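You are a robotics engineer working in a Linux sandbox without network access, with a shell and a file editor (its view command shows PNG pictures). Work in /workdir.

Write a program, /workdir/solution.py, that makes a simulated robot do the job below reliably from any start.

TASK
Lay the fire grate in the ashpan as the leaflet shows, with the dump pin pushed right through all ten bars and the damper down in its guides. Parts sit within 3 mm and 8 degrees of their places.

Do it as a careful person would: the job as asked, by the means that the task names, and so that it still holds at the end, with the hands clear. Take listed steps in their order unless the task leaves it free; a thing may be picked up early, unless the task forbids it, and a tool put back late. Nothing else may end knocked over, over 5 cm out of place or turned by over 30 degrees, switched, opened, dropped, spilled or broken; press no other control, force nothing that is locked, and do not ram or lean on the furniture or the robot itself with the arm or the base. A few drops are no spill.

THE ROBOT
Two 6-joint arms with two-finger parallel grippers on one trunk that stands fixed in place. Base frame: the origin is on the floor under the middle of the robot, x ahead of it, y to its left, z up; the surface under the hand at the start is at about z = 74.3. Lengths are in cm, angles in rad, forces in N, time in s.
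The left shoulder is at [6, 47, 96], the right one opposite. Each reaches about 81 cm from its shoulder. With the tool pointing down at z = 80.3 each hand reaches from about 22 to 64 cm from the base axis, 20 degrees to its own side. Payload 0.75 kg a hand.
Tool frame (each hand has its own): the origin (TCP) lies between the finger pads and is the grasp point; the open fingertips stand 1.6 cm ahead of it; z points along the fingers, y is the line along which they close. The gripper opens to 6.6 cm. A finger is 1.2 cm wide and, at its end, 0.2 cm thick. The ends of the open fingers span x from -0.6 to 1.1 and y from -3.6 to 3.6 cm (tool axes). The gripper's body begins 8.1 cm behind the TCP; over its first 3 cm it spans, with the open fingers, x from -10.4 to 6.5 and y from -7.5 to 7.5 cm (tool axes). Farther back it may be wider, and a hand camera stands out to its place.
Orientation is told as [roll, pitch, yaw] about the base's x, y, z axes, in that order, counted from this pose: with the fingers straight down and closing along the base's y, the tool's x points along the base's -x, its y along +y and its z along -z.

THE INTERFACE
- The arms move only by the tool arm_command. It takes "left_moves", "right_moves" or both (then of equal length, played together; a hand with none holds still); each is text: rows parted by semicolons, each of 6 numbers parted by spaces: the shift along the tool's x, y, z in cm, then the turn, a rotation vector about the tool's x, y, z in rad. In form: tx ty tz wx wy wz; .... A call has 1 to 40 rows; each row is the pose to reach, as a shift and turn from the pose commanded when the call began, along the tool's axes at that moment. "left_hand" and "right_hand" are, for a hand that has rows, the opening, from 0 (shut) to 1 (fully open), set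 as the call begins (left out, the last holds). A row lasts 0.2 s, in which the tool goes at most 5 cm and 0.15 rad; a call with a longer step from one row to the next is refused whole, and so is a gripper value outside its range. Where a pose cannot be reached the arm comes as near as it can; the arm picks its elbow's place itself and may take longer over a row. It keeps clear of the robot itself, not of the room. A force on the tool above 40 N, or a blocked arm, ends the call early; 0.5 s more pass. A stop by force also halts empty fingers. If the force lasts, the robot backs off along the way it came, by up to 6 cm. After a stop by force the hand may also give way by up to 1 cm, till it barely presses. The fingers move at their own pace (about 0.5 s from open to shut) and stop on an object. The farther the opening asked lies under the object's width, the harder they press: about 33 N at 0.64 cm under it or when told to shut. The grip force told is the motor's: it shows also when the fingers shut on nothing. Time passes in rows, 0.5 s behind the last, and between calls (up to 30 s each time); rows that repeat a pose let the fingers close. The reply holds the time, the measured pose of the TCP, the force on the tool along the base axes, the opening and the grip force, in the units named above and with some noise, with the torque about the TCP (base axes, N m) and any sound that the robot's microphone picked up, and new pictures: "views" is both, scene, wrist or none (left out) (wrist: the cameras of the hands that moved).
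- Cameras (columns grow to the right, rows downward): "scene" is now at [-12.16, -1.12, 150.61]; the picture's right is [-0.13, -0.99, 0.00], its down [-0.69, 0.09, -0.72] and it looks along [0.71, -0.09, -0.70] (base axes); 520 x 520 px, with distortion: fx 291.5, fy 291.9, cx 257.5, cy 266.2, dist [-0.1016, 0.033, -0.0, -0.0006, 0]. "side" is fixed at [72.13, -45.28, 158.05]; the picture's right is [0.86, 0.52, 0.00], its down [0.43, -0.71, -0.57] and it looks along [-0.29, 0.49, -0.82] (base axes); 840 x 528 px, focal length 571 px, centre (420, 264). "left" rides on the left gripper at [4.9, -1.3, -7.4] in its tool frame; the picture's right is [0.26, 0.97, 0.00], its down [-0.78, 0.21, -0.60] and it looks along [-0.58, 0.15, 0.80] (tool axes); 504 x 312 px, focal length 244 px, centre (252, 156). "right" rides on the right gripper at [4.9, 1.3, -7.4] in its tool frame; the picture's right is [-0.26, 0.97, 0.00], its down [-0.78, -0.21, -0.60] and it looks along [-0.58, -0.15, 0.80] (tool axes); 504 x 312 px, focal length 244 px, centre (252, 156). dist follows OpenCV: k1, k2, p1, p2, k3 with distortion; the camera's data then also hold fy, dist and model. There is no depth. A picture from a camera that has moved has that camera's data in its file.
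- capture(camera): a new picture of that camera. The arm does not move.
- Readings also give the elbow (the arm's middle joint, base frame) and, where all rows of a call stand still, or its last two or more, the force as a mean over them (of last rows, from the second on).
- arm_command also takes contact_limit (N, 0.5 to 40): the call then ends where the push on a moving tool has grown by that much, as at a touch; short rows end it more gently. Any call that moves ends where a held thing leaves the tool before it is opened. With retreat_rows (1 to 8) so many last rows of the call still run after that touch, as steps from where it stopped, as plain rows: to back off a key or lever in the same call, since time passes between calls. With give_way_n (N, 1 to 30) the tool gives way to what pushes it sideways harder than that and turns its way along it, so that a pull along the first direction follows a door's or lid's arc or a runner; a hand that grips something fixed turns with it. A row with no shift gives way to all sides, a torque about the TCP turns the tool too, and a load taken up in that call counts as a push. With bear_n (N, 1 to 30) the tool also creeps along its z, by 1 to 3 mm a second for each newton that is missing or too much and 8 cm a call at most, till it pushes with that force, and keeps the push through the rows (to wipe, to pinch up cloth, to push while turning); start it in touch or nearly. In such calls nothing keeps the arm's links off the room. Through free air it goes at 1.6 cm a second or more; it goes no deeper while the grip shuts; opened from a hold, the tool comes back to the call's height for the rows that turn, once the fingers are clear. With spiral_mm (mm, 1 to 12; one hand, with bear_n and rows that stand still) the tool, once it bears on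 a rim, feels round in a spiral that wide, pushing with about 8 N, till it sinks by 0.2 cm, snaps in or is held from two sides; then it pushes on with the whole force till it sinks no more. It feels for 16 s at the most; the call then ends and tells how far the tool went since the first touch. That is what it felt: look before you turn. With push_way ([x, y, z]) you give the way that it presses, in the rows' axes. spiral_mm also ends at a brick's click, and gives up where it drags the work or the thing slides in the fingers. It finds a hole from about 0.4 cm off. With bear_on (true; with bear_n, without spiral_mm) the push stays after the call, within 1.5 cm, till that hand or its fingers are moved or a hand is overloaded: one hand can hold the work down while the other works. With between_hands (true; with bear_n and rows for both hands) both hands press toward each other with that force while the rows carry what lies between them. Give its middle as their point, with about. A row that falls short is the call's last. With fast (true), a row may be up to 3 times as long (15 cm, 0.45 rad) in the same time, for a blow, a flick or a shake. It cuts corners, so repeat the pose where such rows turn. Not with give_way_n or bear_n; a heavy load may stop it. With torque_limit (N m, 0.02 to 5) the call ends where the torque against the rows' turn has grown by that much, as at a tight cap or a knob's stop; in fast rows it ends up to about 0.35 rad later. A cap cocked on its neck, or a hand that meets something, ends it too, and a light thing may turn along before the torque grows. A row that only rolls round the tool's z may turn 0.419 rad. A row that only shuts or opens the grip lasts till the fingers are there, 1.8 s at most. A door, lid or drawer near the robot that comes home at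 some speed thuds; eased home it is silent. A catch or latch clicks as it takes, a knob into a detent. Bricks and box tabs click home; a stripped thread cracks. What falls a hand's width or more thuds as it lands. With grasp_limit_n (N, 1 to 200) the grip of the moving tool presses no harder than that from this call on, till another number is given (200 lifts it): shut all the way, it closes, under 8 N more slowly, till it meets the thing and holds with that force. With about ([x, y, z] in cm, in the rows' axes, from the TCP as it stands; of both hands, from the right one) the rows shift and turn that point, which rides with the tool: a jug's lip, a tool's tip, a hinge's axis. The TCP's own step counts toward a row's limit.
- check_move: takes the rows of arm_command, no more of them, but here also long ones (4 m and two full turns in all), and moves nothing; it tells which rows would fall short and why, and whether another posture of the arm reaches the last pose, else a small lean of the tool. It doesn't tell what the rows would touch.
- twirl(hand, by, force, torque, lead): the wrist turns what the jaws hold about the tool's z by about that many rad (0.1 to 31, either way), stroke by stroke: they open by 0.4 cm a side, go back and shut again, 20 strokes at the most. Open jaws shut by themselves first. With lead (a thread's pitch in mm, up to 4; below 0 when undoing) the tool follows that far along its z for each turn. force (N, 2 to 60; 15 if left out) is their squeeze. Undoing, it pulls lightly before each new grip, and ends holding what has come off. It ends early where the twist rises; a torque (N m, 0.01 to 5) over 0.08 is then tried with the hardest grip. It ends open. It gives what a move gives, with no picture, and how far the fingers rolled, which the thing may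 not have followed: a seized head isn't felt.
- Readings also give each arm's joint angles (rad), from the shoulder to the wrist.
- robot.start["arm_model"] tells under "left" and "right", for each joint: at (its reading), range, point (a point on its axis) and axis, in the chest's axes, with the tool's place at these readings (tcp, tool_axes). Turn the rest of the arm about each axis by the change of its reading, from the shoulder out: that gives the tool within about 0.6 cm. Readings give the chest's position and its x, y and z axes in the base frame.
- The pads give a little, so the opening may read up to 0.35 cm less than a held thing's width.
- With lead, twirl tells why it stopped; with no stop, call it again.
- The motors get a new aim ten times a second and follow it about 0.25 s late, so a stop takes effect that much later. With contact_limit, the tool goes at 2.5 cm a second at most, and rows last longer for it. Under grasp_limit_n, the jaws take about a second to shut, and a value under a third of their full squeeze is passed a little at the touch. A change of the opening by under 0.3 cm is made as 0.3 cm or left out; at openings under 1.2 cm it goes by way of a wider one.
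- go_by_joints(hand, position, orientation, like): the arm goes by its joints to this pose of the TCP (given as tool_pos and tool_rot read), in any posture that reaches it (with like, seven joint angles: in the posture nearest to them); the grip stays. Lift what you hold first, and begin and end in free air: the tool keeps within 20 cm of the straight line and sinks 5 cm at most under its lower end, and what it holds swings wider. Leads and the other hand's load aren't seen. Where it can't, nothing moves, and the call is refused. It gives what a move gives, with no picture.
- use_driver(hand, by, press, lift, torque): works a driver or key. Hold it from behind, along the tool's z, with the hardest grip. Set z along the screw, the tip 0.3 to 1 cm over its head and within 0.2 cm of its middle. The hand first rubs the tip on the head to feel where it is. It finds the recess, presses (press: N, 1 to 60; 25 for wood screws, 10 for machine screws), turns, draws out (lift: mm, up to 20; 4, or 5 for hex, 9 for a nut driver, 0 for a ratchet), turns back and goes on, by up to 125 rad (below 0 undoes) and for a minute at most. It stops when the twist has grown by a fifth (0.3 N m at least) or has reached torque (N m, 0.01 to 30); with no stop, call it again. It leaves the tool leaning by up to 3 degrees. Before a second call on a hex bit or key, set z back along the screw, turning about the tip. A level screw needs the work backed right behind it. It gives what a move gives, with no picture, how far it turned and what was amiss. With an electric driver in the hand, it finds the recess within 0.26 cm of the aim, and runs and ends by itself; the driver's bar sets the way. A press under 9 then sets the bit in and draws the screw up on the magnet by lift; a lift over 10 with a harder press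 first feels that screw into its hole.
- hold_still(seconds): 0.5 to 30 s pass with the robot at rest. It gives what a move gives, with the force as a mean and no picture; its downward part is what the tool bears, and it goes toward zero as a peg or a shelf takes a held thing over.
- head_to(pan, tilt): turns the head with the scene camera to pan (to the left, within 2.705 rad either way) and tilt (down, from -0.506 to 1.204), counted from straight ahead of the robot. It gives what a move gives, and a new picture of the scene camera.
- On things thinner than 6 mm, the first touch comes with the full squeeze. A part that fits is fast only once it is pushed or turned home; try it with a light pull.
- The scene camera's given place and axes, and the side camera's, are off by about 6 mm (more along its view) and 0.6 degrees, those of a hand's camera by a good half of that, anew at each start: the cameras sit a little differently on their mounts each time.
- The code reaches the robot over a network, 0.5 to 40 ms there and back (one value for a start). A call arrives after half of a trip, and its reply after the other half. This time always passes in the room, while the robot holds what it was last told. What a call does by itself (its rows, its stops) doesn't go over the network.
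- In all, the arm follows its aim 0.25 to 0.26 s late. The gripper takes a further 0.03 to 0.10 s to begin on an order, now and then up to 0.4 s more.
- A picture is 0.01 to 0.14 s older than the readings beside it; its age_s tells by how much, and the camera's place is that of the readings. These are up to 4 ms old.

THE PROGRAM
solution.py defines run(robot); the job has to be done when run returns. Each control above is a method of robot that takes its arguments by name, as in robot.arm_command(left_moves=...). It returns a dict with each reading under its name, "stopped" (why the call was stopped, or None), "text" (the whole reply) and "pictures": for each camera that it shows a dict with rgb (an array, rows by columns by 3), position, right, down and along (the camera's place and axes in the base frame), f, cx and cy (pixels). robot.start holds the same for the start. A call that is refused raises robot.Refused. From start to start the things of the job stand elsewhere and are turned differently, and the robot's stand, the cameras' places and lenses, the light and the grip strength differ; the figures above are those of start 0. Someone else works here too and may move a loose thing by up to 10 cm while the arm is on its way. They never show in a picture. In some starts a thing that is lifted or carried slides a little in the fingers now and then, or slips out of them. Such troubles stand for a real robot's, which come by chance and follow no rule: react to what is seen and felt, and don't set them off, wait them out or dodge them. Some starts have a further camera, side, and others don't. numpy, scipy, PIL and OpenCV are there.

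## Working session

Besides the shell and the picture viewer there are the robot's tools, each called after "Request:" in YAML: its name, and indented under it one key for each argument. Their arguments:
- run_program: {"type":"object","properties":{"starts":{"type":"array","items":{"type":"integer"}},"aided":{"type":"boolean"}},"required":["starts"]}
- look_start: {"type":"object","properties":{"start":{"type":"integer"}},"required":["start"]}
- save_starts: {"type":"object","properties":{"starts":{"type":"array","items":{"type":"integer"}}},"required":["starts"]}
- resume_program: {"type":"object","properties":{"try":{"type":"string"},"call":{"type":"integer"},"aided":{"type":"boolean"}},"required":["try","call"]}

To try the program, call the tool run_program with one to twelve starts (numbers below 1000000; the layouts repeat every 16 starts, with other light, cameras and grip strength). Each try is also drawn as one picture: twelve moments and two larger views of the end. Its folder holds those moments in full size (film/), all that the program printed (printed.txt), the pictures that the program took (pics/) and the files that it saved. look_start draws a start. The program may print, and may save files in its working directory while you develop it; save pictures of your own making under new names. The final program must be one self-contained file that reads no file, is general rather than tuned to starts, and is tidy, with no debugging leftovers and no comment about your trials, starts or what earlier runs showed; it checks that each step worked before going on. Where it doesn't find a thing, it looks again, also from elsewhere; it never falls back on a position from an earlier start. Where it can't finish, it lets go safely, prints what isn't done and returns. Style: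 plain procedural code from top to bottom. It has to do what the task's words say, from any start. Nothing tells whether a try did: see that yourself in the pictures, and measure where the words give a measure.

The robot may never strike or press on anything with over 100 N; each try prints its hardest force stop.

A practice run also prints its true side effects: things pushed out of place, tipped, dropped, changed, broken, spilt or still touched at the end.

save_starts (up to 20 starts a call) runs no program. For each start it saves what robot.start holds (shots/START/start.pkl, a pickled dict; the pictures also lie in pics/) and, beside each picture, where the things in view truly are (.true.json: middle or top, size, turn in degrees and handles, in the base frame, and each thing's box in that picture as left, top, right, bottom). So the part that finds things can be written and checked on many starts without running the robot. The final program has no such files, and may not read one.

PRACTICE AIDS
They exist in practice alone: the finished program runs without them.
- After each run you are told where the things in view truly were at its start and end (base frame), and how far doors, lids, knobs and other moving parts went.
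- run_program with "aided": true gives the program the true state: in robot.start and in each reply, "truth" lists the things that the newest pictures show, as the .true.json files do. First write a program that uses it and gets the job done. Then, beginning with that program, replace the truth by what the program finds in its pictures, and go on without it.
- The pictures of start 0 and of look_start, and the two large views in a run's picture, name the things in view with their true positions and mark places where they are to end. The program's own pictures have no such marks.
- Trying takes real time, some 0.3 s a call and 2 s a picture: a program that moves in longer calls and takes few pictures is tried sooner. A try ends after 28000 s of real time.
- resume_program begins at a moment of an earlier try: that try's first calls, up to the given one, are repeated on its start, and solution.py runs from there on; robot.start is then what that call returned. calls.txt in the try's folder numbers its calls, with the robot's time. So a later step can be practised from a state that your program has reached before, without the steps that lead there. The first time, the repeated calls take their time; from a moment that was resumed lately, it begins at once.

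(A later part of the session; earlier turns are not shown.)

```bash
cd /workdir; cat src/d_vision.py
```

```text
# ---------------------------------------------------------------- seeing


def slopes_of(rgb):
    """A picture's colour slopes along its columns and rows, at three blurs."""
    rgb, slopes = rgb.astype(np.float32), {}
    for blur in (0.7, 1.5, 3.0):
        smooth = cv2.GaussianBlur(rgb, (0, 0), blur)
        light = cv2.GaussianBlur(rgb.mean(2), (0, 0), blur + 2)[..., None] + 15
        gain = np.float32(np.hypot(blur, 1) * 2.5 / 8) / light
        slopes[blur] = cv2.Sobel(smooth, -1, 1, 0) * gain, cv2.Sobel(smooth, -1, 0, 1) * gain
    return slopes


def view_of(picture):
    axes = np.array([picture["right"], picture["down"], picture["along"]]).T
    return Record(rgb=picture["rgb"], slopes=slopes_of(picture["rgb"]), focal=picture["f"],
                  centre=np.array([picture["cx"], picture["cy"]]) - 0.5,
                  size=np.array(picture["rgb"].shape[1::-1]),
                  told=pose(picture["position"], Rotation.from_matrix(axes).as_matrix()))


def project(view, points):
    return view.centre + view.focal * points[..., :2] / np.maximum(points[..., 2:], 1e-3)


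def rays_through(view, pixels):
    return np.c_[(pixels - view.centre) / view.focal, np.ones(len(pixels))]


def cast(view, bodies, pixels):
    """What the pixels show of bodies (shape, pose in the camera): depth, body, stuff, normal."""
    rays = rays_through(view, pixels)
    depth, normal = np.full(len(rays), 1e3), np.zeros((len(rays), 3))
    owner, stuff = np.full(len(rays), -1), np.full(len(rays), STUFF["unknown"])
    for number, (shape, place) in enumerate(bodies):
        corners = apply(place, shape.corners)
        low, high = project(view, corners).min(1), project(view, corners).max(1)
        cut = corners[..., 2].min(1) < 0.3
        low[cut], high[cut] = -1e4, 1e4
        shown = np.nonzero((corners[..., 2].max(1) > 0.3) & (high > -9).all(1)
                           & (low < view.size + 9).all(1))[0]
        u, v = pixels[:, :1], pixels[:, 1:]
        ray, which = np.nonzero((u > low[shown, 0]) & (u < high[shown, 0])
                                & (v > low[shown, 1]) & (v < high[shown, 1]))
        which = shown[which]
        normals = shape.planes[..., :3] @ place[:3, :3].T
        offsets = shape.planes[..., 3] - normals @ place[:3, 3]
        facing = np.einsum("ijk,ik->ij", normals[which], rays[ray])
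        far = -offsets[which] / np.where(np.abs(facing) < 1e-9, 1e-9, facing)
        entries = np.where(facing < 0, far, -1e9)
        entry = entries.max(1)
        hit = np.nonzero((entry < np.where(facing < 0, 1e9, far).min(1)) & (entry > 0.3)
                         & (entry < depth[ray]))[0]
        hit = hit[np.argsort(-entry[hit])]
        depth[ray[hit]], owner[ray[hit]] = entry[hit], number
        stuff[ray[hit]] = shape.stuff[which[hit]]
        normal[ray[hit]] = normals[which[hit], entries[hit].argmax(1)]
    return depth, owner, stuff, normal


def edge_points(view, shape, place, spacing):
    """Points (camera frame) on the edges that face the camera, and their normals in the picture."""
    a, b = apply(place, shape.edges[:, 0]), apply(place, shape.edges[:, 1])
    faces = np.einsum("ijk,ik->ij", shape.edges[:, 2:] @ place[:3, :3].T, a)
    keep = (faces.min(1) < 0) & (np.maximum(a[:, 2], b[:, 2]) > 2)
    a, b = a[keep], b[keep]
    for near, far in ((a, b), (b, a)):
        cut = near[:, 2] < 2
        near[cut] += (far - near)[cut] * ((2 - near[cut, 2]) / (far - near)[cut, 2])[:, None]
    run = project(view, b) - project(view, a)
    length = np.linalg.norm(run, axis=1)
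    counts = np.where(length > 3, np.clip(np.round(length / spacing), 1, 600), 0).astype(int)
    edge = np.repeat(np.arange(len(a)), counts)
    share = (np.arange(len(edge)) - np.repeat(np.cumsum(counts) - counts, counts) + 0.5) / counts[edge]
    share = share * a[edge, 2] / (share * a[edge, 2] + (1 - share) * b[edge, 2])
    points = a[edge] + (b - a)[edge] * share[:, None]
    inside = ((project(view, points) > 2) & (project(view, points) < view.size - 3)).all(1)
    return points[inside], unit(run)[edge[inside]] @ np.array([[0, 1], [-1, 0]])


def outline(view, camera, bodies, wanted, spacing=5.0):
    """Samples of the wanted bodies' visible edges, with the contrast that each should show.
    It is left open (0) between faces of like brightness, and at faces that mirror: grazing ones,
    and bright steel near the hand."""
    bodies = [(shape, inverse(camera) @ place) for shape, place in bodies]
    found = [edge_points(view, *bodies[number], spacing) for number in wanted]
    owner = np.repeat(wanted, [len(points) for points, _ in found])
    points, across = (np.vstack(part) for part in zip(*found))
    pixels = project(view, points)
    probes = np.vstack([pixels + across * step for step in (-0.05, 0.05, -1.2, 1.2, -3.5, 3.5)])
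    depth, _, stuff, normal = (a.reshape(6, len(pixels), *a.shape[1:])
                               for a in cast(view, bodies, probes))
    lit = np.clip(normal @ camera[2, :3], 0, 1)[..., None] ** 1.5
    colour = PALETTE[stuff, 0] * lit + PALETTE[stuff, 1] * (1 - lit)
    close, contrast = (2 * (colour[k + 1] - colour[k])
                       / (colour[k + 1] + colour[k]).mean(1, keepdims=True) for k in (0, 2))
    step = np.abs(depth[0] - depth[1]) > 0.3
    crease = ~step & (stuff[0] == stuff[1])
    hidden = (depth[:2].min(0) < points[:, 2] - 0.08) | (
        (stuff == STUFF["robot"]) & (depth < points[:, 2] + 1)).any(0)
    mirrors = (np.abs((normal[2:4] * unit(points)).sum(2)) < 0.2) | (
        (stuff[2:4] == STUFF["bearer"]) & (depth[2:4] < 14))
    plain = ~(mirrors | (stuff[2:4] == STUFF["unknown"])).any(0)
    sure = ((contrast * close).sum(1) > 0.03) & plain & (
        (np.abs(contrast.mean(1)) > np.where(crease, 0.3, 0.54)) | (np.ptp(contrast, axis=1) > 0.6))
    alone = (np.abs(colour[:2] - colour[2:4]).max((0, 2)) < 10) & (
        step | (np.linalg.norm(close, axis=1) > 0.2))
    keep = ~hidden & (sure | alone)
    return Record(view=view, camera=camera, owner=owner[keep], points=points[keep],
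                  pixels=pixels[keep], across=across[keep], sides=stuff[2:, keep],
                  contrast=(unit(contrast) * sure[:, None])[keep])


def pixel_motion(marks):
    """How the samples' pixels move with a twist of the samples in the kit's frame."""
    x, y, z = marks.points.T
    by_shift = marks.view.focal * np.array([[1 / z, 0 * z, -x / z ** 2], [0 * z, 1 / z, -y / z ** 2]])
    by_shift = by_shift.transpose(2, 0, 1) @ marks.camera[:3, :3].T
    by_turn = np.cross(apply(marks.camera, marks.points)[:, None], by_shift)
    return np.concatenate([by_shift, by_turn], 2)


def edge_motion(marks):
    """How far each sample moves across its edge with a twist."""
    return np.einsum("ij,ijk->ik", marks.across, pixel_motion(marks))


def rise_at(view, blur, pixels, across, contrast, method=cv2.INTER_LINEAR):
    """How well the picture shows each sample's edge, at each of its trial pixels."""
    du, dv = (cv2.remap(image, pixels.astype(np.float32), None, method) for image in view.slopes[blur])
    slope = du * np.float32(across[:, None, :1]) + dv * np.float32(across[:, None, 1:])
    rise, either = (slope @ np.float32(contrast[..., None]))[..., 0], ~contrast.any(1)
    rise[either] = 0.8 * np.sqrt(np.einsum("ijk,ijk->ij", slope[either], slope[either])) - 0.08
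    return rise


def find_edges(marks, reach):
    """For each sample the offset of the best edge of its contrast, and that edge's weight."""
    steps = np.arange(-reach - 1, reach + 1.01, 0.5)
    rise = rise_at(marks.view, 0.7, marks.pixels[:, None] + marks.across[:, None] * steps[:, None],
                   marks.across, marks.contrast, cv2.INTER_CUBIC)
    before, here, after = rise[:, :-2], rise[:, 1:-1], rise[:, 2:]
    weight = np.where((here >= before) & (here > after) & (here > 0.08),
                      here / (np.abs(here) + 0.3), 0)
    best = np.arange(len(rise)), (weight * np.exp(-0.5 * (steps[1:-1] / reach) ** 2)).argmax(1)
    bow = np.minimum((before - 2 * here + after)[best], -1e-6)
    offset = steps[1:-1][best[1]] + 0.25 * (before - after)[best] / bow
    return np.where(weight[best] > 0, offset, 0), weight[best]


def best_twist(job, outlines, covariance):
    """Try many twists of the outlines' samples, narrowing in on the one that lays them on edges."""
    def score_of(tries, blur):
        score = -0.004 * (tries ** 2).sum(1)
        for marks, some, motion in zip(outlines, chosen, motions):
            rise = rise_at(marks.view, blur, marks.pixels[some, None] + tries @ motion.transpose(0, 2, 1),
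                           marks.across[some], marks.contrast[some])
            score = score + (rise / (np.abs(rise) + 0.3)).sum(0) / total
        return score

    root = np.linalg.cholesky(covariance + 1e-10 * np.eye(6))
    chosen = [job.dice.permutation(len(marks.pixels))[:300 // len(outlines)] for marks in outlines]
    motions = [pixel_motion(marks)[some] @ root for marks, some in zip(outlines, chosen)]
    total = sum(map(len, chosen))
    sway = sum(np.einsum("ijk,ijl->kl", motion, motion) for motion in motions) / total
    rounds = [(3.0, 1500), (3.0, 700)] * int(np.trace(sway) > 30) + [(1.5, 600), (1.5, 400), (1.5, 300)]
    tries = job.dice.normal(size=(rounds[0][1], 6))
    for number, (blur, count) in enumerate(rounds):
        tries[-1] = 0
        best = tries[np.argsort(-score_of(tries, blur))[:20]]
        step = blur * (1.2 if number < len(rounds) - 2 else 0.6)
        narrow = np.linalg.inv(np.linalg.cholesky(2 * sway / step ** 2 + 6 * np.eye(6)))
        parents = best[(job.dice.random(count) ** 2 * 20).astype(int)]
        tries = np.vstack([best, parents + job.dice.normal(size=(count, 6)) @ narrow])
    return root @ best[0]


def finger_outline(view, arm):
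    bodies = finger_bodies(inverse(arm.mount), view.opening)
    points, across = map(np.vstack, zip(*(edge_points(view, *body, 4.0) for body in bodies)))
    pixels = project(view, points)
    left, right = (cast(view, bodies, pixels + across * step)[1] for step in (-1.5, 1.5))
    keep = ((left < 0) != (right < 0)) & (apply(arm.mount, points)[:, 2] > -3)
    return Record(view=view, camera=arm.mount, points=points[keep], pixels=pixels[keep],
                  across=(across * np.where(left < 0, -1, 1)[:, None])[keep],
                  contrast=unit(np.ones((keep.sum(), 3))))


def calibrate_mount(job, arm, views):
    """Find the camera's true place on the hand from the outlines of the open fingers."""
    told = arm.mount
    lightest = Record(**vars(views[0]))
    lightest.slopes = slopes_of(np.max([view.rgb for view in views], 0))
    for shift in (0.45, 0.25, 0.1):
        about = twists(arm.mount[:3, 3], arm.mount[:3, :3])
        twist = best_twist(job, [finger_outline(lightest, arm)],
                           about @ spread((shift, shift, 2 * shift), 0.002) @ about.T)
        arm.mount = nudged(arm.mount, -twists(-arm.mount[:3, 3]) @ twist)
    for reach in (8, 6, 3, 3):
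        firmness = np.linalg.inv(spread(0.5, 0.006))
        pull = firmness @ between(arm.mount, told)
        for view in views:
            marks = finger_outline(view, arm)
            offset, found = find_edges(marks, reach)
            effect = -edge_motion(marks) @ twists(arm.mount[:3, 3])
            weight = 0.05 * found / (1 + (3 * offset / reach) ** 2)
            firmness = firmness + effect.T @ (effect * weight[:, None])
            pull = pull + effect.T @ (weight * offset)
        arm.mount = nudged(arm.mount, np.linalg.solve(firmness, pull))
    offset, found = find_edges(finger_outline(lightest, arm), 3)
    return np.mean((found > 0) & (np.abs(offset) < 2))


# ---------------------------------------------------------------- keeping track

SEEN = 0.5  # the share of a part's edges that must show where they are expected
IN_HAND_DRIFT = spread((0.03, 0.008, 0.03), (0.003, 0.008, 0.003))


def carrier_pose(job, thing):
    """The pose of what the part is told relative to: a hand, the pan or the board."""
    if thing.on is None:
        return np.eye(4)
    return place_of(job, thing.on) if thing.on is job.pan else tool_pose(thing.on)


def place_of(job, thing):
    return carrier_pose(job, thing) @ nudged(thing.pose, thing.errors)


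def set_place(job, thing, place, on, covariance):
    """Begin a part's estimate anew."""
    thing.on, thing.lost, thing.credit = on, False, 0
    thing.pose, thing.errors[:] = inverse(carrier_pose(job, thing)) @ place, 0
    job.covariance[thing.slot], job.covariance[:, thing.slot] = 0, 0
    loosen(job, thing, covariance)


def loosen(job, thing, covariance):
    """Add doubt along the carrier's axes. A held part turns about the fingertips."""
    about = twists(TIP - thing.pose[:3, 3]) if thing.on in job.arms else np.eye(6)
    job.covariance[thing.slot, thing.slot] += about @ covariance @ about.T


def fade_rest(job, arm, step):
    kept = 0.9 * np.exp(-np.linalg.norm(step * (1, 1, 1, 15, 15, 15)) / 10)
    slot = slice(arm.slot.start + REST.start, arm.slot.stop)
    job.errors[slot] *= kept
    job.covariance[slot] *= kept
    job.covariance[:, slot] *= kept
    job.covariance[slot, slot] += REST_SPREAD * (1 - kept ** 2)


def state_twists(job, item):
    """How each number in the filter moves an arm's hand or a part."""
    result = np.zeros((6, len(job.errors)))
    if item in job.arms:
        result[:, item.slot] = error_twists(item, item.joints)
        return result
    if item.on is not None:
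        result = state_twists(job, item.on)
    result[:, item.slot] = twists(place_of(job, item)[:3, 3], carrier_pose(job, item)[:3, :3])
    return result


def finger_bodies(tool, opening):
    return [(FINGERS[side], tool @ pose(Y * side * opening / 2)) for side in BOTH]


def hand_bodies(arm, tool, opening):
    return finger_bodies(tool, opening) + [(HANDS[arm.side], tool)]


def arm_bodies(arm, joints=None):
    joints = arm.joints if joints is None else joints
    forearm = wrist_frames(arm, joints)[0] @ forward(arm, joints + arm.errors[BEND])[2]
    return hand_bodies(arm, tool_pose(arm, joints), arm.opening) + [(FOREARM, forearm)]


def other(job, arm):
    return job.arms[arm is job.arms[0]]


def scene_bodies(job, arm, things):
    """The board, the given parts, and what else may hide them or lie behind them."""
    return ([(SHAPES["board"], np.eye(4))] + [(t.shape, place_of(job, t)) for t in things]
            + [(GROUND, np.eye(4))] + finger_bodies(tool_pose(arm), arm.opening)
            + arm_bodies(other(job, arm)))


def snap(job, arm):
    view = view_of(job.robot.capture(camera=arm.name)["pictures"][arm.name])
    view.arm, view.joints, view.opening, view.taken = arm, arm.joints, arm.opening, False
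    return view


def expected_outline(job, view, things, group, spacing):
    """The outline of a group of the parts (0: the board) as the filter expects it in a view."""
    return outline(view, camera_pose(view.arm, view.arm.joints), scene_bodies(job, view.arm, things),
                   group, spacing)


def pull_in(job, views, things, group, moves, covariance):
    """Shift the estimates so that the group's outlines lie on edges. A far shift is taken only
    if the outlines then lie clearly better than after a near one."""
    def outlines():
        found = [expected_outline(job, view, things, group, 4.0) for view in views]
        return [marks for marks in found if len(marks.pixels)]

    def agreement(twist):
        job.errors[:] = start + gain @ twist
        edges = [find_edges(marks, 2) for marks in outlines()]
        met = sum(np.sum((found > 0) & (np.abs(offset) < 1.3)) for offset, found in edges)
        return met / (5 + sum(len(found) for _, found in edges))

    start, expected = job.errors.copy(), outlines()
    if sum(len(marks.pixels) for marks in expected) < 20:
        return
    uncertain = moves @ covariance @ moves.T + 1e-10 * np.eye(6)
    gain = covariance @ moves.T @ np.linalg.inv(uncertain)
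    twist, motion = best_twist(job, expected, uncertain), np.vstack(list(map(edge_motion, expected)))
    if np.mean((motion @ twist) ** 2) > 4:
        near = best_twist(job, expected, np.linalg.inv(np.linalg.inv(uncertain)
                                                       + 4 * motion.T @ motion / len(motion)))
        if agreement(twist) < agreement(near) + 0.06:
            twist = near
    job.errors[:] = start + gain @ twist


def fit_edges(job, views, things, trusted, expected):
    """Refine all estimates on the trusted outlines. Gives the new covariance, and for each view
    and body how many samples were to show and how many did."""
    prior, bodies = np.linalg.inv(job.covariance), len(things) + 1
    for reach in (4, 3, 2):
        moves = np.array([np.zeros((6, len(job.errors)))] + [state_twists(job, t) for t in things])
        rows = [(np.zeros((0, len(job.errors))), np.zeros(0), np.zeros(0), np.zeros(0, int))]
        for number, view in enumerate(views):
            marks = view.marks = expected_outline(job, view, things, range(bodies), 5.0)
            if len(marks.pixels):
                relative = (moves - state_twists(job, view.arm))[marks.owner]
                rows.append((np.einsum("ik,ikn->in", edge_motion(marks), relative),
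                             *find_edges(marks, reach), number * bodies + marks.owner))
        effect, offset, found, owner = map(np.concatenate, zip(*rows))
        step = np.zeros(len(job.errors))
        for _ in range(4):
            astray = 3.5 * (offset - effect @ step) / reach
            weight = 0.3 * found * trusted.flat[owner] / (1 + astray ** 2)
            firmness = prior + effect.T @ (effect * weight[:, None])
            pull = effect.T @ (weight * offset) + prior @ (expected - job.errors)
            step = np.linalg.solve(firmness, pull)
        job.errors += step
    met = (found > 0) & (np.abs(offset - effect @ step) < 1.3)
    for number, view in enumerate(views): view.met = met[owner // bodies == number]
    return np.linalg.inv(firmness), *(np.bincount(owner, counted, trusted.size).reshape(-1, bodies)
                                      for counted in (None, met))


def absorb(job, views):
    """Update the filter from hand cameras' pictures that were taken as the arms now stand, and
    note how well each part showed."""
    expected, things = job.errors.copy(), [t for t in job.things if not t.lost]
    job.covariance += job.board_drift
    for thing in job.things:
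        thing.shown = thing.share = 0
        loosen(job, thing, IN_HAND_DRIFT if thing.on in job.arms else spread(0.008, 0.0008))
    sway = [np.trace(job.covariance[t.slot, t.slot] * (1, 1, 1, 36, 36, 36)) ** 0.5 for t in things]
    loose = [t for t, amount in zip(things, sway) if amount > 0.15 or t.on in job.arms]
    firm = [0] + [k + 1 for k, t in enumerate(things) if t not in loose and t.on not in loose]
    for view in views:
        pull_in(job, [view], things, firm, -state_twists(job, view.arm), 2 * job.covariance)
    for thing in loose:
        own = np.zeros(len(job.errors))
        own[thing.slot] = 1
        group = [k + 1 for k, t in enumerate(things) if t is thing or t.on is thing]
        pull_in(job, views, things, group, state_twists(job, thing) * own,
                2 * job.covariance * np.outer(own, own))
    trusted = np.ones((len(views), len(things) + 1), bool)
    covariance, shown, met = fit_edges(job, views, things, trusted, expected)
    trusted = met >= SEEN * shown
    taken = (met * trusted).sum(1) >= np.maximum(25, 0.35 * shown.sum(1))
    if not (trusted.all() and taken.all()):
        covariance = fit_edges(job, views, things, trusted & taken[:, None], expected)[0]
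    job.covariance = (covariance + covariance.T) / 2
    for number, thing in enumerate(things, 1):
        thing.shown = shown[:, number].sum()
        thing.share = met[:, number].sum() / max(thing.shown, 1)
        thing.credit = min(thing.credit + (met - SEEN * shown)[taken, number].sum(), 30)
    for view, good in zip(views, taken):
        arm, view.taken = view.arm, good
        view.camera = camera_pose(arm, arm.joints)
        view.robot = finger_bodies(tool_pose(arm), arm.opening) + arm_bodies(other(job, arm))
```

```bash
cd /workdir; cat src/e_setup.py src/f_clear.py src/fb_find.py
```

```text
# ---------------------------------------------------------------- setting up

# Where the board's holders would keep each kind of part. The cameras check every one.
HOLDERS = dict(pan=[pose()], bearer=[pose((12.5, y, 1.9)) for y in (-13.5, 13.5)],
               bar=[pose((0, y, 1.2)) for y in BAR_HOLDERS], pin=[pose((-12.6, 13.5, 1.7))],
               damper=[pose((-11.55, -15, 2.2), turn(-0.035 * Y))])
BOARD_TOP = 75.5


def new_job(robot):
    job = Record(robot=robot, arms=[], things=[], dice=np.random.default_rng(0),
                 errors=np.zeros(138), covariance=np.zeros((138, 138)))
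    for number, (name, side) in enumerate((("right", 1), ("left", -1))):
        model, slot = robot.start["arm_model"][name], slice(24 * number, 24 * number + 24)
        root = np.array(robot.start["chest position"]) + model["point"][1]
        job.arms.append(Record(name=name, side=side, root=root, slot=slot, errors=job.errors[slot],
                               shoulder=pose(root - (46, 0, BOARD_TOP)),
                               limits=np.array(model["range"], float)[JOINTS], halted=False))
        job.covariance[slot, slot] = block_diag(
            np.diag([0.012, 0.008, 0.008, 0.035, 0.025, 0.06]) ** 2, spread(0.5, 0.005),
            spread(0.15, 0.005), REST_SPREAD)
    take_readings(job, robot.start)
    for arm in job.arms:
        told = view_of(robot.start["pictures"][arm.name]).told
        arm.mount = inverse(pose(arm.root) @ forward(arm, arm.joints)[0]) @ told
    for kind, places in HOLDERS.items():
        for place in places:
            first = 48 + 6 * len(job.things)
            thing = Record(name=f"{kind} {len(job.things)}", kind=kind, shape=SHAPES[kind],
                           slot=slice(first, first + 6), errors=job.errors[first:first + 6],
                           shown=0, share=0, failures=0, missing=False)
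            job.things.append(thing)
            set_place(job, thing, place, None, spread(0.06, 0.006))
    job.pan = job.things[0]
    return job


def find_board(picture):
    """The board's pose in the base frame: where the most bare wood fills its outline."""
    xs, ys = np.arange(10, 100, 0.5), np.arange(-60, 60, 0.5)
    points = np.stack([*np.meshgrid(xs, ys, indexing="ij"), np.full((len(xs), len(ys)), BOARD_TOP)], 2)
    axes = np.array([picture["right"], picture["down"], picture["along"]])
    lens = np.array([[picture["f"], 0, picture["cx"] - 0.5],
                     [0, picture.get("fy", picture["f"]), picture["cy"] - 0.5], [0, 0, 1]])
    pixels = cv2.projectPoints((points.reshape(-1, 3) - picture["position"]) @ axes.T, 0 * X, 0 * X,
                               lens, np.array(picture.get("dist", np.zeros(5)), float))[0]
    plan = cv2.remap(picture["rgb"], pixels.reshape(len(xs), len(ys), 2).astype(np.float32), None,
                     cv2.INTER_LINEAR).astype(np.float32) + 8
    red, green, blue = plan.transpose(2, 0, 1)
    wood = np.float32((red > 1.15 * blue) & (red < 2.2 * blue) & (green > 0.76 * red)
                      & (green < 1.02 * red) & (red > 70))
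    best = (0, None)
    grid = np.stack(np.meshgrid(*[np.arange(-38, 38.1, 0.5)] * 2, indexing="ij"), 2)
    for yaw in np.arange(-0.6, 0.61, 0.02):
        outside = (np.abs(grid @ turn(Z * yaw)[:2, :2]) - (16, 27)).max(2)
        rim = np.float32(np.clip(-outside, -0.5, 0.5) * (np.abs(outside) < 3))
        score = cv2.filter2D(wood, -1, rim / rim.clip(0).sum(), borderType=cv2.BORDER_CONSTANT)
        row, column = np.unravel_index(score.argmax(), score.shape)
        if score.max() > best[0]:
            best = score.max(), pose((xs[row], ys[column], BOARD_TOP), turn(Z * yaw))
    return best[1] if best[0] > 0.35 else None


def place_kit(job, board):
    """Tell the arms' places in the kit's frame. What is wrong in the board's pose moves both."""
    moves = np.zeros((len(job.errors), 6))
    for arm in job.arms:
        arm.shoulder = inverse(board) @ pose(arm.root)
        moves[arm.slot][SHOULDER] = twists(-arm.shoulder[:3, 3])
    job.covariance += moves @ np.diag([1.2, 1.0, 0.3, 0.002, 0.002, 0.015]) ** 2 @ moves.T
    job.board = board
    job.board_drift = moves @ np.diag([0.012, 0.012, 0, 0, 0, 0.0004]) ** 2 @ moves.T


# ---------------------------------------------------------------- keeping clear

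CARRIED = spread((0.3, 0.01, 0.3), (0.005, 0.05, 0.005))  # how a part may slide between the pads


def distance_to(shape, points, reach):
    """The points' least distance from the shape (below 0 inside it), or reach if that is less."""
    margin = max(reach, 0)
    points = points[(np.abs(points - shape.middle) < shape.half + margin).all(1)]
    point, which = np.nonzero(((points[:, None] > shape.low - margin)
                               & (points[:, None] < shape.high + margin)).all(2))
    planes = shape.planes[which]
    beyond = np.einsum("ijk,ik->ij", planes[..., :3], points[point]) + planes[..., 3]
    return beyond.max(1).min(initial=reach)


def gap(these, those, reach):
    """The least distance between two lists of bodies, or reach if that is less."""
    def bounds(bodies):
        return (np.array([apply(place, shape.middle) for shape, place in bodies]),
                np.array([np.abs(place[:3, :3]) @ shape.half for shape, place in bodies]))

    (here, this_half), (there, that_half) = bounds(these), bounds(those)
    apart = (np.abs(here[:, None] - there) - this_half[:, None] - that_half).max(2)
    for i, j in np.argwhere(apart < reach):
        (this, this_place), (that, that_place) = these[i], those[j]
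        relative = inverse(that_place) @ this_place
        reach = distance_to(that, apply(relative, this.dots), reach)
        reach = distance_to(this, apply(inverse(relative), that.dots), reach)
    return reach


def obstacles(job, without=None):
    """Everything that stands still, but for one part."""
    return ([(shape, np.eye(4)) for shape in (SHAPES["board"], GROUND, SURROUNDINGS)]
            + [(STAND, inverse(job.board))]
            + [(t.shape, place_of(job, t)) for t in job.things
               if not t.lost and t is not without and t.on not in job.arms])


def in_hand(thing):
    return nudged(thing.pose, thing.errors)


def load_of(job, arm):
    return next((thing for thing in job.things if thing.on is arm), None)


def laden_bodies(job, arm, joints):
    load = load_of(job, arm)
    return arm_bodies(arm, joints) + (
        [(load.shape, tool_pose(arm, joints) @ in_hand(load))] if load else [])


def joint_path(arm, stops):
    """Rows of at most about 2.5 cm and 0.1 rad through these joint angles."""
    path = []
    for start, end in zip(stops, stops[1:]):
        poses = [forward(arm, joints)[0] for joints in np.linspace(start, end, 7)]
        count = max(rows_for(6 * between(a, b), 2.5) for a, b in zip(poses, poses[1:]))
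        path += list(np.linspace(start, end, count + 1)[1:]) if (start != end).any() else []
    return path


def lifted(joints, angle):
    """The arm swung up at its shoulder, the hand's lean kept as far as the wrist allows."""
    return joints + angle * np.array([0, -1, 0, 0, np.cos(joints[3]) * (joints[4] < 1.7), 0])


def departures(start, end):
    """The ways to set out. In a stretched arm the friction of shoulder and elbow, turning against
    each other, reads as the force limit. So it had better swing up first and bend after."""
    bend = min(end[2], 0.9) - start[2]
    if bend < 0.05:
        return [[start]]
    up = lifted(start, 0.6 * bend)
    return [[start, up, up + bend * np.array([0, 0.05, 1, 0, -np.cos(up[3]), 0])], [start]]


def route(job, arm, end):
    """A clear path to these joint angles, over the top if need be, or None."""
    start, partner = arm.joints, other(job, arm)
    around = obstacles(job) + laden_bodies(job, partner, partner.joints)
    rooms = [0.7 * max(gap(laden_bodies(job, arm, joints), around, 2), 0.1) - 0.25
             for joints in (start, end)]

    def clear(joints):
        need = min(margin, *(room + 4 * np.linalg.norm(joints - stop)
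                             for room, stop in zip(rooms, (start, end))))
        return gap(laden_bodies(job, arm, joints), around, need) >= need

    swings = sorted(product((0, 0.04, 0.09, 0.16, 0.28), repeat=2), key=sum)
    for first, margin in product(departures(start, end), (2.0, 1.0)):
        ways = [[lifted(first[-1], up), lifted(end, down)] for up, down in swings]
        ways += [[lifted(first[-1], up), (start + end + bulge * parked(arm)) / (2 + bulge),
                  lifted(end, up)] for bulge in (1, 3, 20) for up in (0, 0.09, 0.2)]
        for stops in ways:
            path = joint_path(arm, [*first, *stops, end])
            if all(map(clear, path[2::3])) and all(map(clear, path)):
                return path
    return None


def parked(arm):
    return backward(arm, pose((21, 7 * arm.side, 6), FINGERS_DOWN))


def go_to(job, arm, end, opening=None):
    """Travel to these joint angles. False if there is no way or the arm was stopped."""
    partner = other(job, arm)
    arm.opening = opening or arm.opening
    path = route(job, arm, end)
    crowded = gap(laden_bodies(job, arm, end), arm_bodies(partner), 2) < 2
    if (path is None or crowded) and not load_of(job, partner):
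        follow(job, partner, route(job, partner, parked(partner)) or [])
        path = route(job, arm, end)
    arrived = path is not None and follow(job, arm, path, opening)
    if load_of(job, arm):
        loosen(job, load_of(job, arm), CARRIED)
    return arrived


def travel(job, arm, goal, opening=None):
    return go_to(job, arm, joints_for(arm, goal), opening)


def park(job, arm):
    return np.abs(arm.joints - parked(arm)).max() < 0.1 or go_to(job, arm, parked(arm))


def vantage(job, arm, target, wish, distance, around, room=2.5):
    """A clear pose from which the hand's camera sees the target, looking about along wish."""
    sight = unit(TIP + 0.5 * X - arm.mount[:3, 3])
    choices = []
    for yaw, pitch, roll in product(np.arange(-12, 12) * np.pi / 12, np.arange(-2, 5) * 0.25,
                                    (-0.5, -0.25, 0, 0.25, 0.5)):
        axes = turn(Z * yaw) @ turn(-Y * pitch) @ turn(X * roll) @ FINGERS_DOWN
        astray = np.linalg.norm(axes @ sight - unit(np.array(wish, float)))
        if astray < 0.9:
            tool = pose(target - axes @ (sight * distance + arm.mount[:3, 3]), axes)
            cost = 3 * astray + 0.5 * abs(roll) + 0.2 * abs(yaw) + strain(arm, tool)
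            choices.append((cost, len(choices), tool))
    for cost, _, tool in sorted(choices):
        if cost < np.inf and gap(hand_bodies(arm, tool, FULL_OPENING), around, room) >= room:
            return tool
    return None


def look_at(job, arm, target, wish, distance, around=(), room=2.5):
    """Bring the open hand's camera to see the target. Gives the picture, or None."""
    partner = other(job, arm)
    around = [*around, *obstacles(job), *laden_bodies(job, partner, partner.joints)]
    tool = vantage(job, arm, np.array(target, float), wish, distance, around, room)
    if tool is None or not travel(job, arm, tool, FULL_OPENING):
        return None
    return snap(job, arm)
# ---------------------------------------------------------------- finding a part anew

WAYS = 12  # the directions that lines in a picture are sorted into
FLIPS = [turned(axis * np.pi) for axis in (0 * X, X, Y, Z)]


def way_of(run):
    return np.arctan2(run[..., 1], run[..., 0]) * (WAYS / np.pi)


def pixel_index(view, pixels):
    """The rows and columns of these pixels, and which of them lie in the picture."""
    whole = np.clip(pixels + 0.5, 0, view.size - 1).astype(int)
    return whole[..., 1], whole[..., 0], ((pixels > 1) & (pixels < view.size - 2)).all(-1)


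def line_distances(view, pixels, runs):
    """For each direction, every pixel's distance from those of the points that run that way."""
    maps = np.full((WAYS, *view.size[::-1]), 255, np.uint8)
    rows, columns, _ = pixel_index(view, pixels)
    for step in (0, 1):
        maps[np.floor(way_of(runs) + step).astype(int) % WAYS, rows, columns] = 0
    return np.array([cv2.distanceTransform(one, cv2.DIST_L2, 5) for one in maps]).clip(0, 30)


def find_novel_lines(view, known):
    """Note in the view how deep the known bodies lie, and the lines that they don't explain."""
    bodies = [(shape, inverse(view.camera) @ place) for shape, place in known + view.robot]
    grid = np.mgrid[1:view.size[1]:3, 1:view.size[0]:3][::-1].transpose(1, 2, 0)
    depth, _, stuff, _ = cast(view, bodies, grid.reshape(-1, 2))
    depth = np.where(stuff == STUFF["robot"], depth - 1, depth).reshape(grid.shape[:2])
    view.depth = cv2.resize(depth, tuple(view.size), interpolation=cv2.INTER_NEAREST)
    points, across = map(np.vstack, zip(*(edge_points(view, *body, 2.0) for body in bodies)))
    shown = cast(view, bodies, project(view, points))[0] > points[:, 2] - 0.3
    view.explained = line_distances(view, project(view, points[shown]), across[shown, ::-1] * (1, -1)) < 2
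    tones = np.uint8(np.sqrt(view.rgb / 255) * 255)
    found = [cv2.createLineSegmentDetector(cv2.LSD_REFINE_STD, 0.8, 0.6, 1.3).detect(tone)[0]
             for tone in cv2.split(tones)]
    view.lines, pixels, runs = [], [np.zeros((1, 2))], [np.ones((1, 2))]
    for start, end in np.vstack([lines.reshape(-1, 2, 2) for lines in found if lines is not None]):
        along = np.linspace(start, end, int(np.linalg.norm(end - start)) + 2)
        rows, columns, _ = pixel_index(view, along)
        novel = ~view.explained[int(np.round(way_of(end - start))) % WAYS, rows, columns]
        pixels.append(along[novel])
        runs.append(np.tile(end - start, (novel.sum(), 1)))
        if novel.sum() > 18:
            view.lines.append(along[novel][[0, -1]])
    view.novel = np.uint8(8 * line_distances(view, np.vstack(pixels), np.vstack(runs)))


def line_evidence(view, points, runs, blur):
    """What the view says for (up to 0.6) or against (down to -0.4) edges through these points."""
    points, runs = (points - view.camera[:3, 3]) @ view.camera[:3, :3], runs @ view.camera[:3, :3]
    rows, columns, inside = pixel_index(view, project(view, points))
    ways = np.round(way_of(runs * points[..., 2:] - points * runs[..., 2:])).astype(int) % WAYS
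    nearness = np.exp(-0.5 * (view.novel[ways, rows, columns] / np.float32(8 * blur)) ** 2)
    in_sight = inside & (points[..., 2] < view.depth[rows, columns] + 0.6)
    return np.where(view.explained[ways, rows, columns], 0.0, nearness - 0.4) * in_sight


def lines_in_space(views, centre, radius, heights, longest):
    """Lift the pictures' novel lines to the heights at which the other pictures show them too."""
    levels = np.arange(*heights, 0.3)
    first, second = np.indices((len(levels),) * 2).reshape(2, -1)
    found = []
    for view in views:
        for line in view.lines:
            rays, eye = rays_through(view, line) @ view.camera[:3, :3].T, view.camera[:3, 3]
            ends = eye + rays[:, None] * ((levels - eye[2]) / np.minimum(rays[:, 2:], -0.01))[..., None]
            starts, runs = ends[0, first], ends[1, second] - ends[0, first]
            length = np.linalg.norm(runs, axis=1)
            fits = (np.linalg.norm((starts + runs / 2 - centre)[:, :2], axis=1) < radius) & (
                length < longest + 1.5) & (length > 1.8)
            if fits.any():
                starts, runs = starts[fits], runs[fits]
                points = starts[:, None] + runs[:, None] * np.linspace(0.05, 0.95, 8)[:, None]
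                score = sum(line_evidence(v, points, runs[:, None], 1.5).mean(1) for v in views)
                best = (score - 0.3 * np.abs(runs[:, 2]) / length[fits]).argmax()
                found.append((score[best] * length[fits][best], starts[best], runs[best]))
    kept = []
    for _, start, run in sorted(found, key=lambda line: -line[0]):
        if len(kept) < 40 and all(np.linalg.norm(np.cross([start - a, start + run - a], unit(b))) > 0.4
                                  or abs((start + run / 2 - a - b / 2) @ unit(b)) > 3 for a, b in kept):
            kept.append((start, run))
    return kept


def edge_samples(shape, count=110):
    """Points along a shape's outer edges, and beyond the ends of its longest, where none may run."""
    starts, runs = shape.edges[:, 0], shape.edges[:, 1] - shape.edges[:, 0]
    lengths = np.linalg.norm(runs, axis=1)
    along = (np.arange(count) + 0.5) / count * lengths.sum()
    edge = np.searchsorted(np.cumsum(lengths), along)
    share = (np.cumsum(lengths)[edge] - along) / lengths[edge]
    long = np.nonzero(lengths > 0.7 * lengths.max())[0]
    long = long[::1 + len(long) // 8]
    beyond = np.r_[-1.5 / lengths[long], 1 + 1.5 / lengths[long]]
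    edge, share = np.r_[edge, long, long], np.r_[share, beyond]
    points = starts[edge] + runs[edge] * share[:, None]
    depth = (shape.planes[..., :3] @ points.T + shape.planes[..., 3:]).max(1)
    keep = (depth < 0.01).sum(0) < 2
    weight = np.r_[np.full(count, lengths.sum() / count), np.full(len(beyond), -1.5)]
    return Record(points=points[keep], runs=runs[edge][keep], normals=shape.edges[edge][keep, 2:],
                  weight=weight[keep], long=shape.edges[long, :2])


def line_score(views, samples, places, blur):
    """How well the novel lines bear out each of these poses."""
    axes, origins = np.float32(places[:, :3, :3]).transpose(0, 2, 1), np.float32(places[:, None, :3, 3])
    points, runs = np.float32(samples.points) @ axes + origins, np.float32(samples.runs) @ axes
    sharp = (samples.normals[:, 0] * samples.normals[:, 1]).sum(1) < 0.4
    score = 0
    for view in views:
        eyes = (axes @ (view.camera[:3, 3] - origins[:, 0])[..., None])[..., 0]
        one, two = (eyes @ normals.T > (normals * samples.points).sum(1)
                    for normals in samples.normals.transpose(1, 0, 2))
        evidence = line_evidence(view, points, runs, blur)
        evidence = np.where(samples.weight < 0, evidence.clip(0), evidence)
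        score = score + (evidence * ((one ^ two) + 0.5 * (one & two & sharp))) @ samples.weight
    return score


def frame_along(start, run):
    across = unit(np.cross(run, (0.3, 0.2, 1)))
    return pose(start, np.c_[unit(run), across, np.cross(unit(run), across)])


def likely_poses(job, views, shape, lines):
    """For each line in space the pose that best lays one of the shape's long edges along it."""
    samples, found = edge_samples(shape), []
    rolls = np.array([turned(X * angle) for angle in np.arange(20) * np.pi / 10])
    for start, run in lines:
        places = np.vstack([
            frame_along(start + run * share, run) @ rolls @ inverse(frame_along(a + (b - a) * share, b - a))
            for edge in samples.long for a, b in (edge, edge[::-1]) for share in (0, 0.5, 1)])
        for blur, size in ((3, 1), (3, 0.7), (2, 0.5), (2, 0.3), (1.5, 0.2), (1.5, 0)):
            score = line_score(views, samples, places, blur)
            parents = np.repeat(places[np.argsort(-score)[:8]], 25, 0)
            steps = job.dice.normal(size=(200, 2, 3)) * size
            steps = steps * [[0.15], [0.03]] + steps[..., :1] * unit(run) * [[0.7], [0.15]]
            steps[::25] = 0
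            places = parents.copy()
            places[:, :3, :3] = Rotation.from_rotvec(steps[:, 1]).as_matrix() @ parents[:, :3, :3]
            places[:, :3, 3] += steps[:, 0]
        found.append((score.max(), places[0]))
    kept = []
    for _, place in sorted(found, key=lambda pair: -pair[0]):
        if len(kept) < 6 and all(min(np.linalg.norm(between(place @ flip, one) * (1, 1, 1, 3, 3, 3))
                                     for flip in FLIPS) > 1 for one in kept):
            kept.append(place)
    return kept


def off_colour(view, marks, shape):
    """For each edge sample, whether the part's face beside it shows a quite different hue."""
    wrong = np.zeros(len(marks.pixels), bool)
    for near, far, step in zip(marks.sides[:2], marks.sides[2:], (-2.3, 2.3)):
        rows, columns, _ = pixel_index(view, marks.pixels + marks.across * step)
        hue = unit(view.rgb[rows, columns] + 5.0) - unit(PALETTE[near, 0])
        wrong |= (near == far) & np.isin(near, shape.stuff) & (np.linalg.norm(hue, axis=1) > 0.25)
    return wrong


def fit_alone(views, shape, place, known):
    """Lay a part's outline on the pictures' edges, and score how well it lies there."""
    for reach in (5, 3, 2, 2):
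        firmness, pull, score, shown = np.linalg.inv(spread(0.4, 0.08)), 0, 0, 0
        for view in views:
            marks = outline(view, view.camera, [(shape, place)] + known + view.robot, [0], 3.0)
            if len(marks.pixels):
                offset, found = find_edges(marks, reach)
                effect = edge_motion(marks) @ twists(place[:3, 3])
                weight = 0.3 * found / (1 + (3 * offset / reach) ** 2)
                firmness = firmness + effect.T @ (effect * weight[:, None])
                pull = pull + effect.T @ (weight * offset)
                rows, columns, _ = pixel_index(view, marks.pixels)
                ways = np.round(way_of(marks.across) + WAYS / 2).astype(int) % WAYS
                fit = (found > 0) * (0.6 + found) / 1.3 * np.exp(-0.5 * (offset / 1.0) ** 2) - 0.45
                fit = np.where(view.explained[ways, rows, columns], fit.clip(None, 0), fit)
                score += fit.sum() - 0.7 * off_colour(view, marks, shape).sum()
                shown += len(fit)
        place = nudged(place, np.linalg.solve(firmness, pull + np.zeros(6)))
    return Record(place=place, score=score, shown=shown)


def best_pose(job, views, thing, centre, heights, guesses):
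    """The lost part's likeliest pose round the centre, as these pictures show it, or None.
    It has to touch the things that are known, and not to sink into them."""
    known = [(SHAPES["board"], np.eye(4)), (GROUND, np.eye(4))] + [
        (t.shape, place_of(job, t)) for t in job.things if not t.lost]
    for view in views:
        find_novel_lines(view, known)
    lines = lines_in_space(views, centre, 16, heights, 2 * thing.shape.half.max())
    fits = [fit_alone(views, thing.shape, place, known)
            for place in [*guesses, *likely_poses(job, views, thing.shape, lines)]]
    fits += [fit_alone(views, thing.shape, fit.place @ flip, known)
             for fit in sorted(fits, key=lambda fit: -fit.score)[:2] for flip in FLIPS[1:]]
    if thing.on in job.arms:
        known = finger_bodies(tool_pose(thing.on), thing.on.opening)
    for fit in fits:
        fit.gap = gap([(thing.shape, fit.place)], known, 1.0)
        fit.score *= np.clip(1.2 - 0.7 * abs(fit.gap), 0, 1) * (abs(fit.gap) < 0.8)
    job.fits = fits
    return max((fit for fit in fits if fit.score > 10), key=lambda fit: fit.score, default=None)


UNKNOWN_ROOM = [(shape_of([box((-20, 20), (-32, 32), (-2, 6.5), "unknown")], 2.0), np.eye(4))]


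def views_round(job, target, distance, count):
    """Pictures of a place from several sides, taken by the nearer hand that is free."""
    arm = min((arm for arm in job.arms if not load_of(job, arm)),
              key=lambda arm: np.linalg.norm(arm.shoulder[:3, 3] - target))
    out = unit((target - arm.shoulder[:3, 3]) * (1, 1, 0))
    sideways = np.cross(Z, out)
    wishes = [0.4 * out + 0.7 * sideways, 0.4 * out - 0.7 * sideways, 1.1 * out, -0.2 * out]
    views = []
    for wish in wishes[:count]:
        view = look_at(job, arm, target, wish - Z, distance, UNKNOWN_ROOM)
        if view:
            absorb(job, [view])
            views.append(view)
    return views


def search(job, thing):
    """Find a lost part, in its hand or near where it was, or else anywhere about the board."""
    last, held = place_of(job, thing), thing.on in job.arms
    others = [np.array([x, y, 1.0]) for x in (-12, 9) for y in (-22, 0, 22)]
    others.sort(key=lambda centre: np.linalg.norm(centre - last[:3, 3]))
    seats = [place_of(job, job.pan) @ seat for seat in SEATS.get(thing.kind, [])]
    guesses = [last] + [place for place in HOLDERS[thing.kind] + seats
                        if np.linalg.norm(between(last, place)[:3]) < 7 and not held]
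    for centre in [last[:3, 3]] if held else [last[:3, 3] * (1, 1, 0) + 2 * Z] + others:
        heights = centre[2] + np.array([-8, 8]) if held else (-2, 10)
        views = views_round(job, centre, 27, 4)
        fit = best_pose(job, views, thing, centre, heights, guesses) if len(views) > 1 else None
        if fit:
            views += views_round(job, fit.place[:3, 3], 20, 3)
            fit = best_pose(job, views, thing, fit.place[:3, 3], heights, [fit.place])
        if fit and fit.score > max(50, 0.12 * fit.shown):
            set_place(job, thing, fit.place, thing.on if held else None, spread(0.08, 0.015))
            return True
    return False
```

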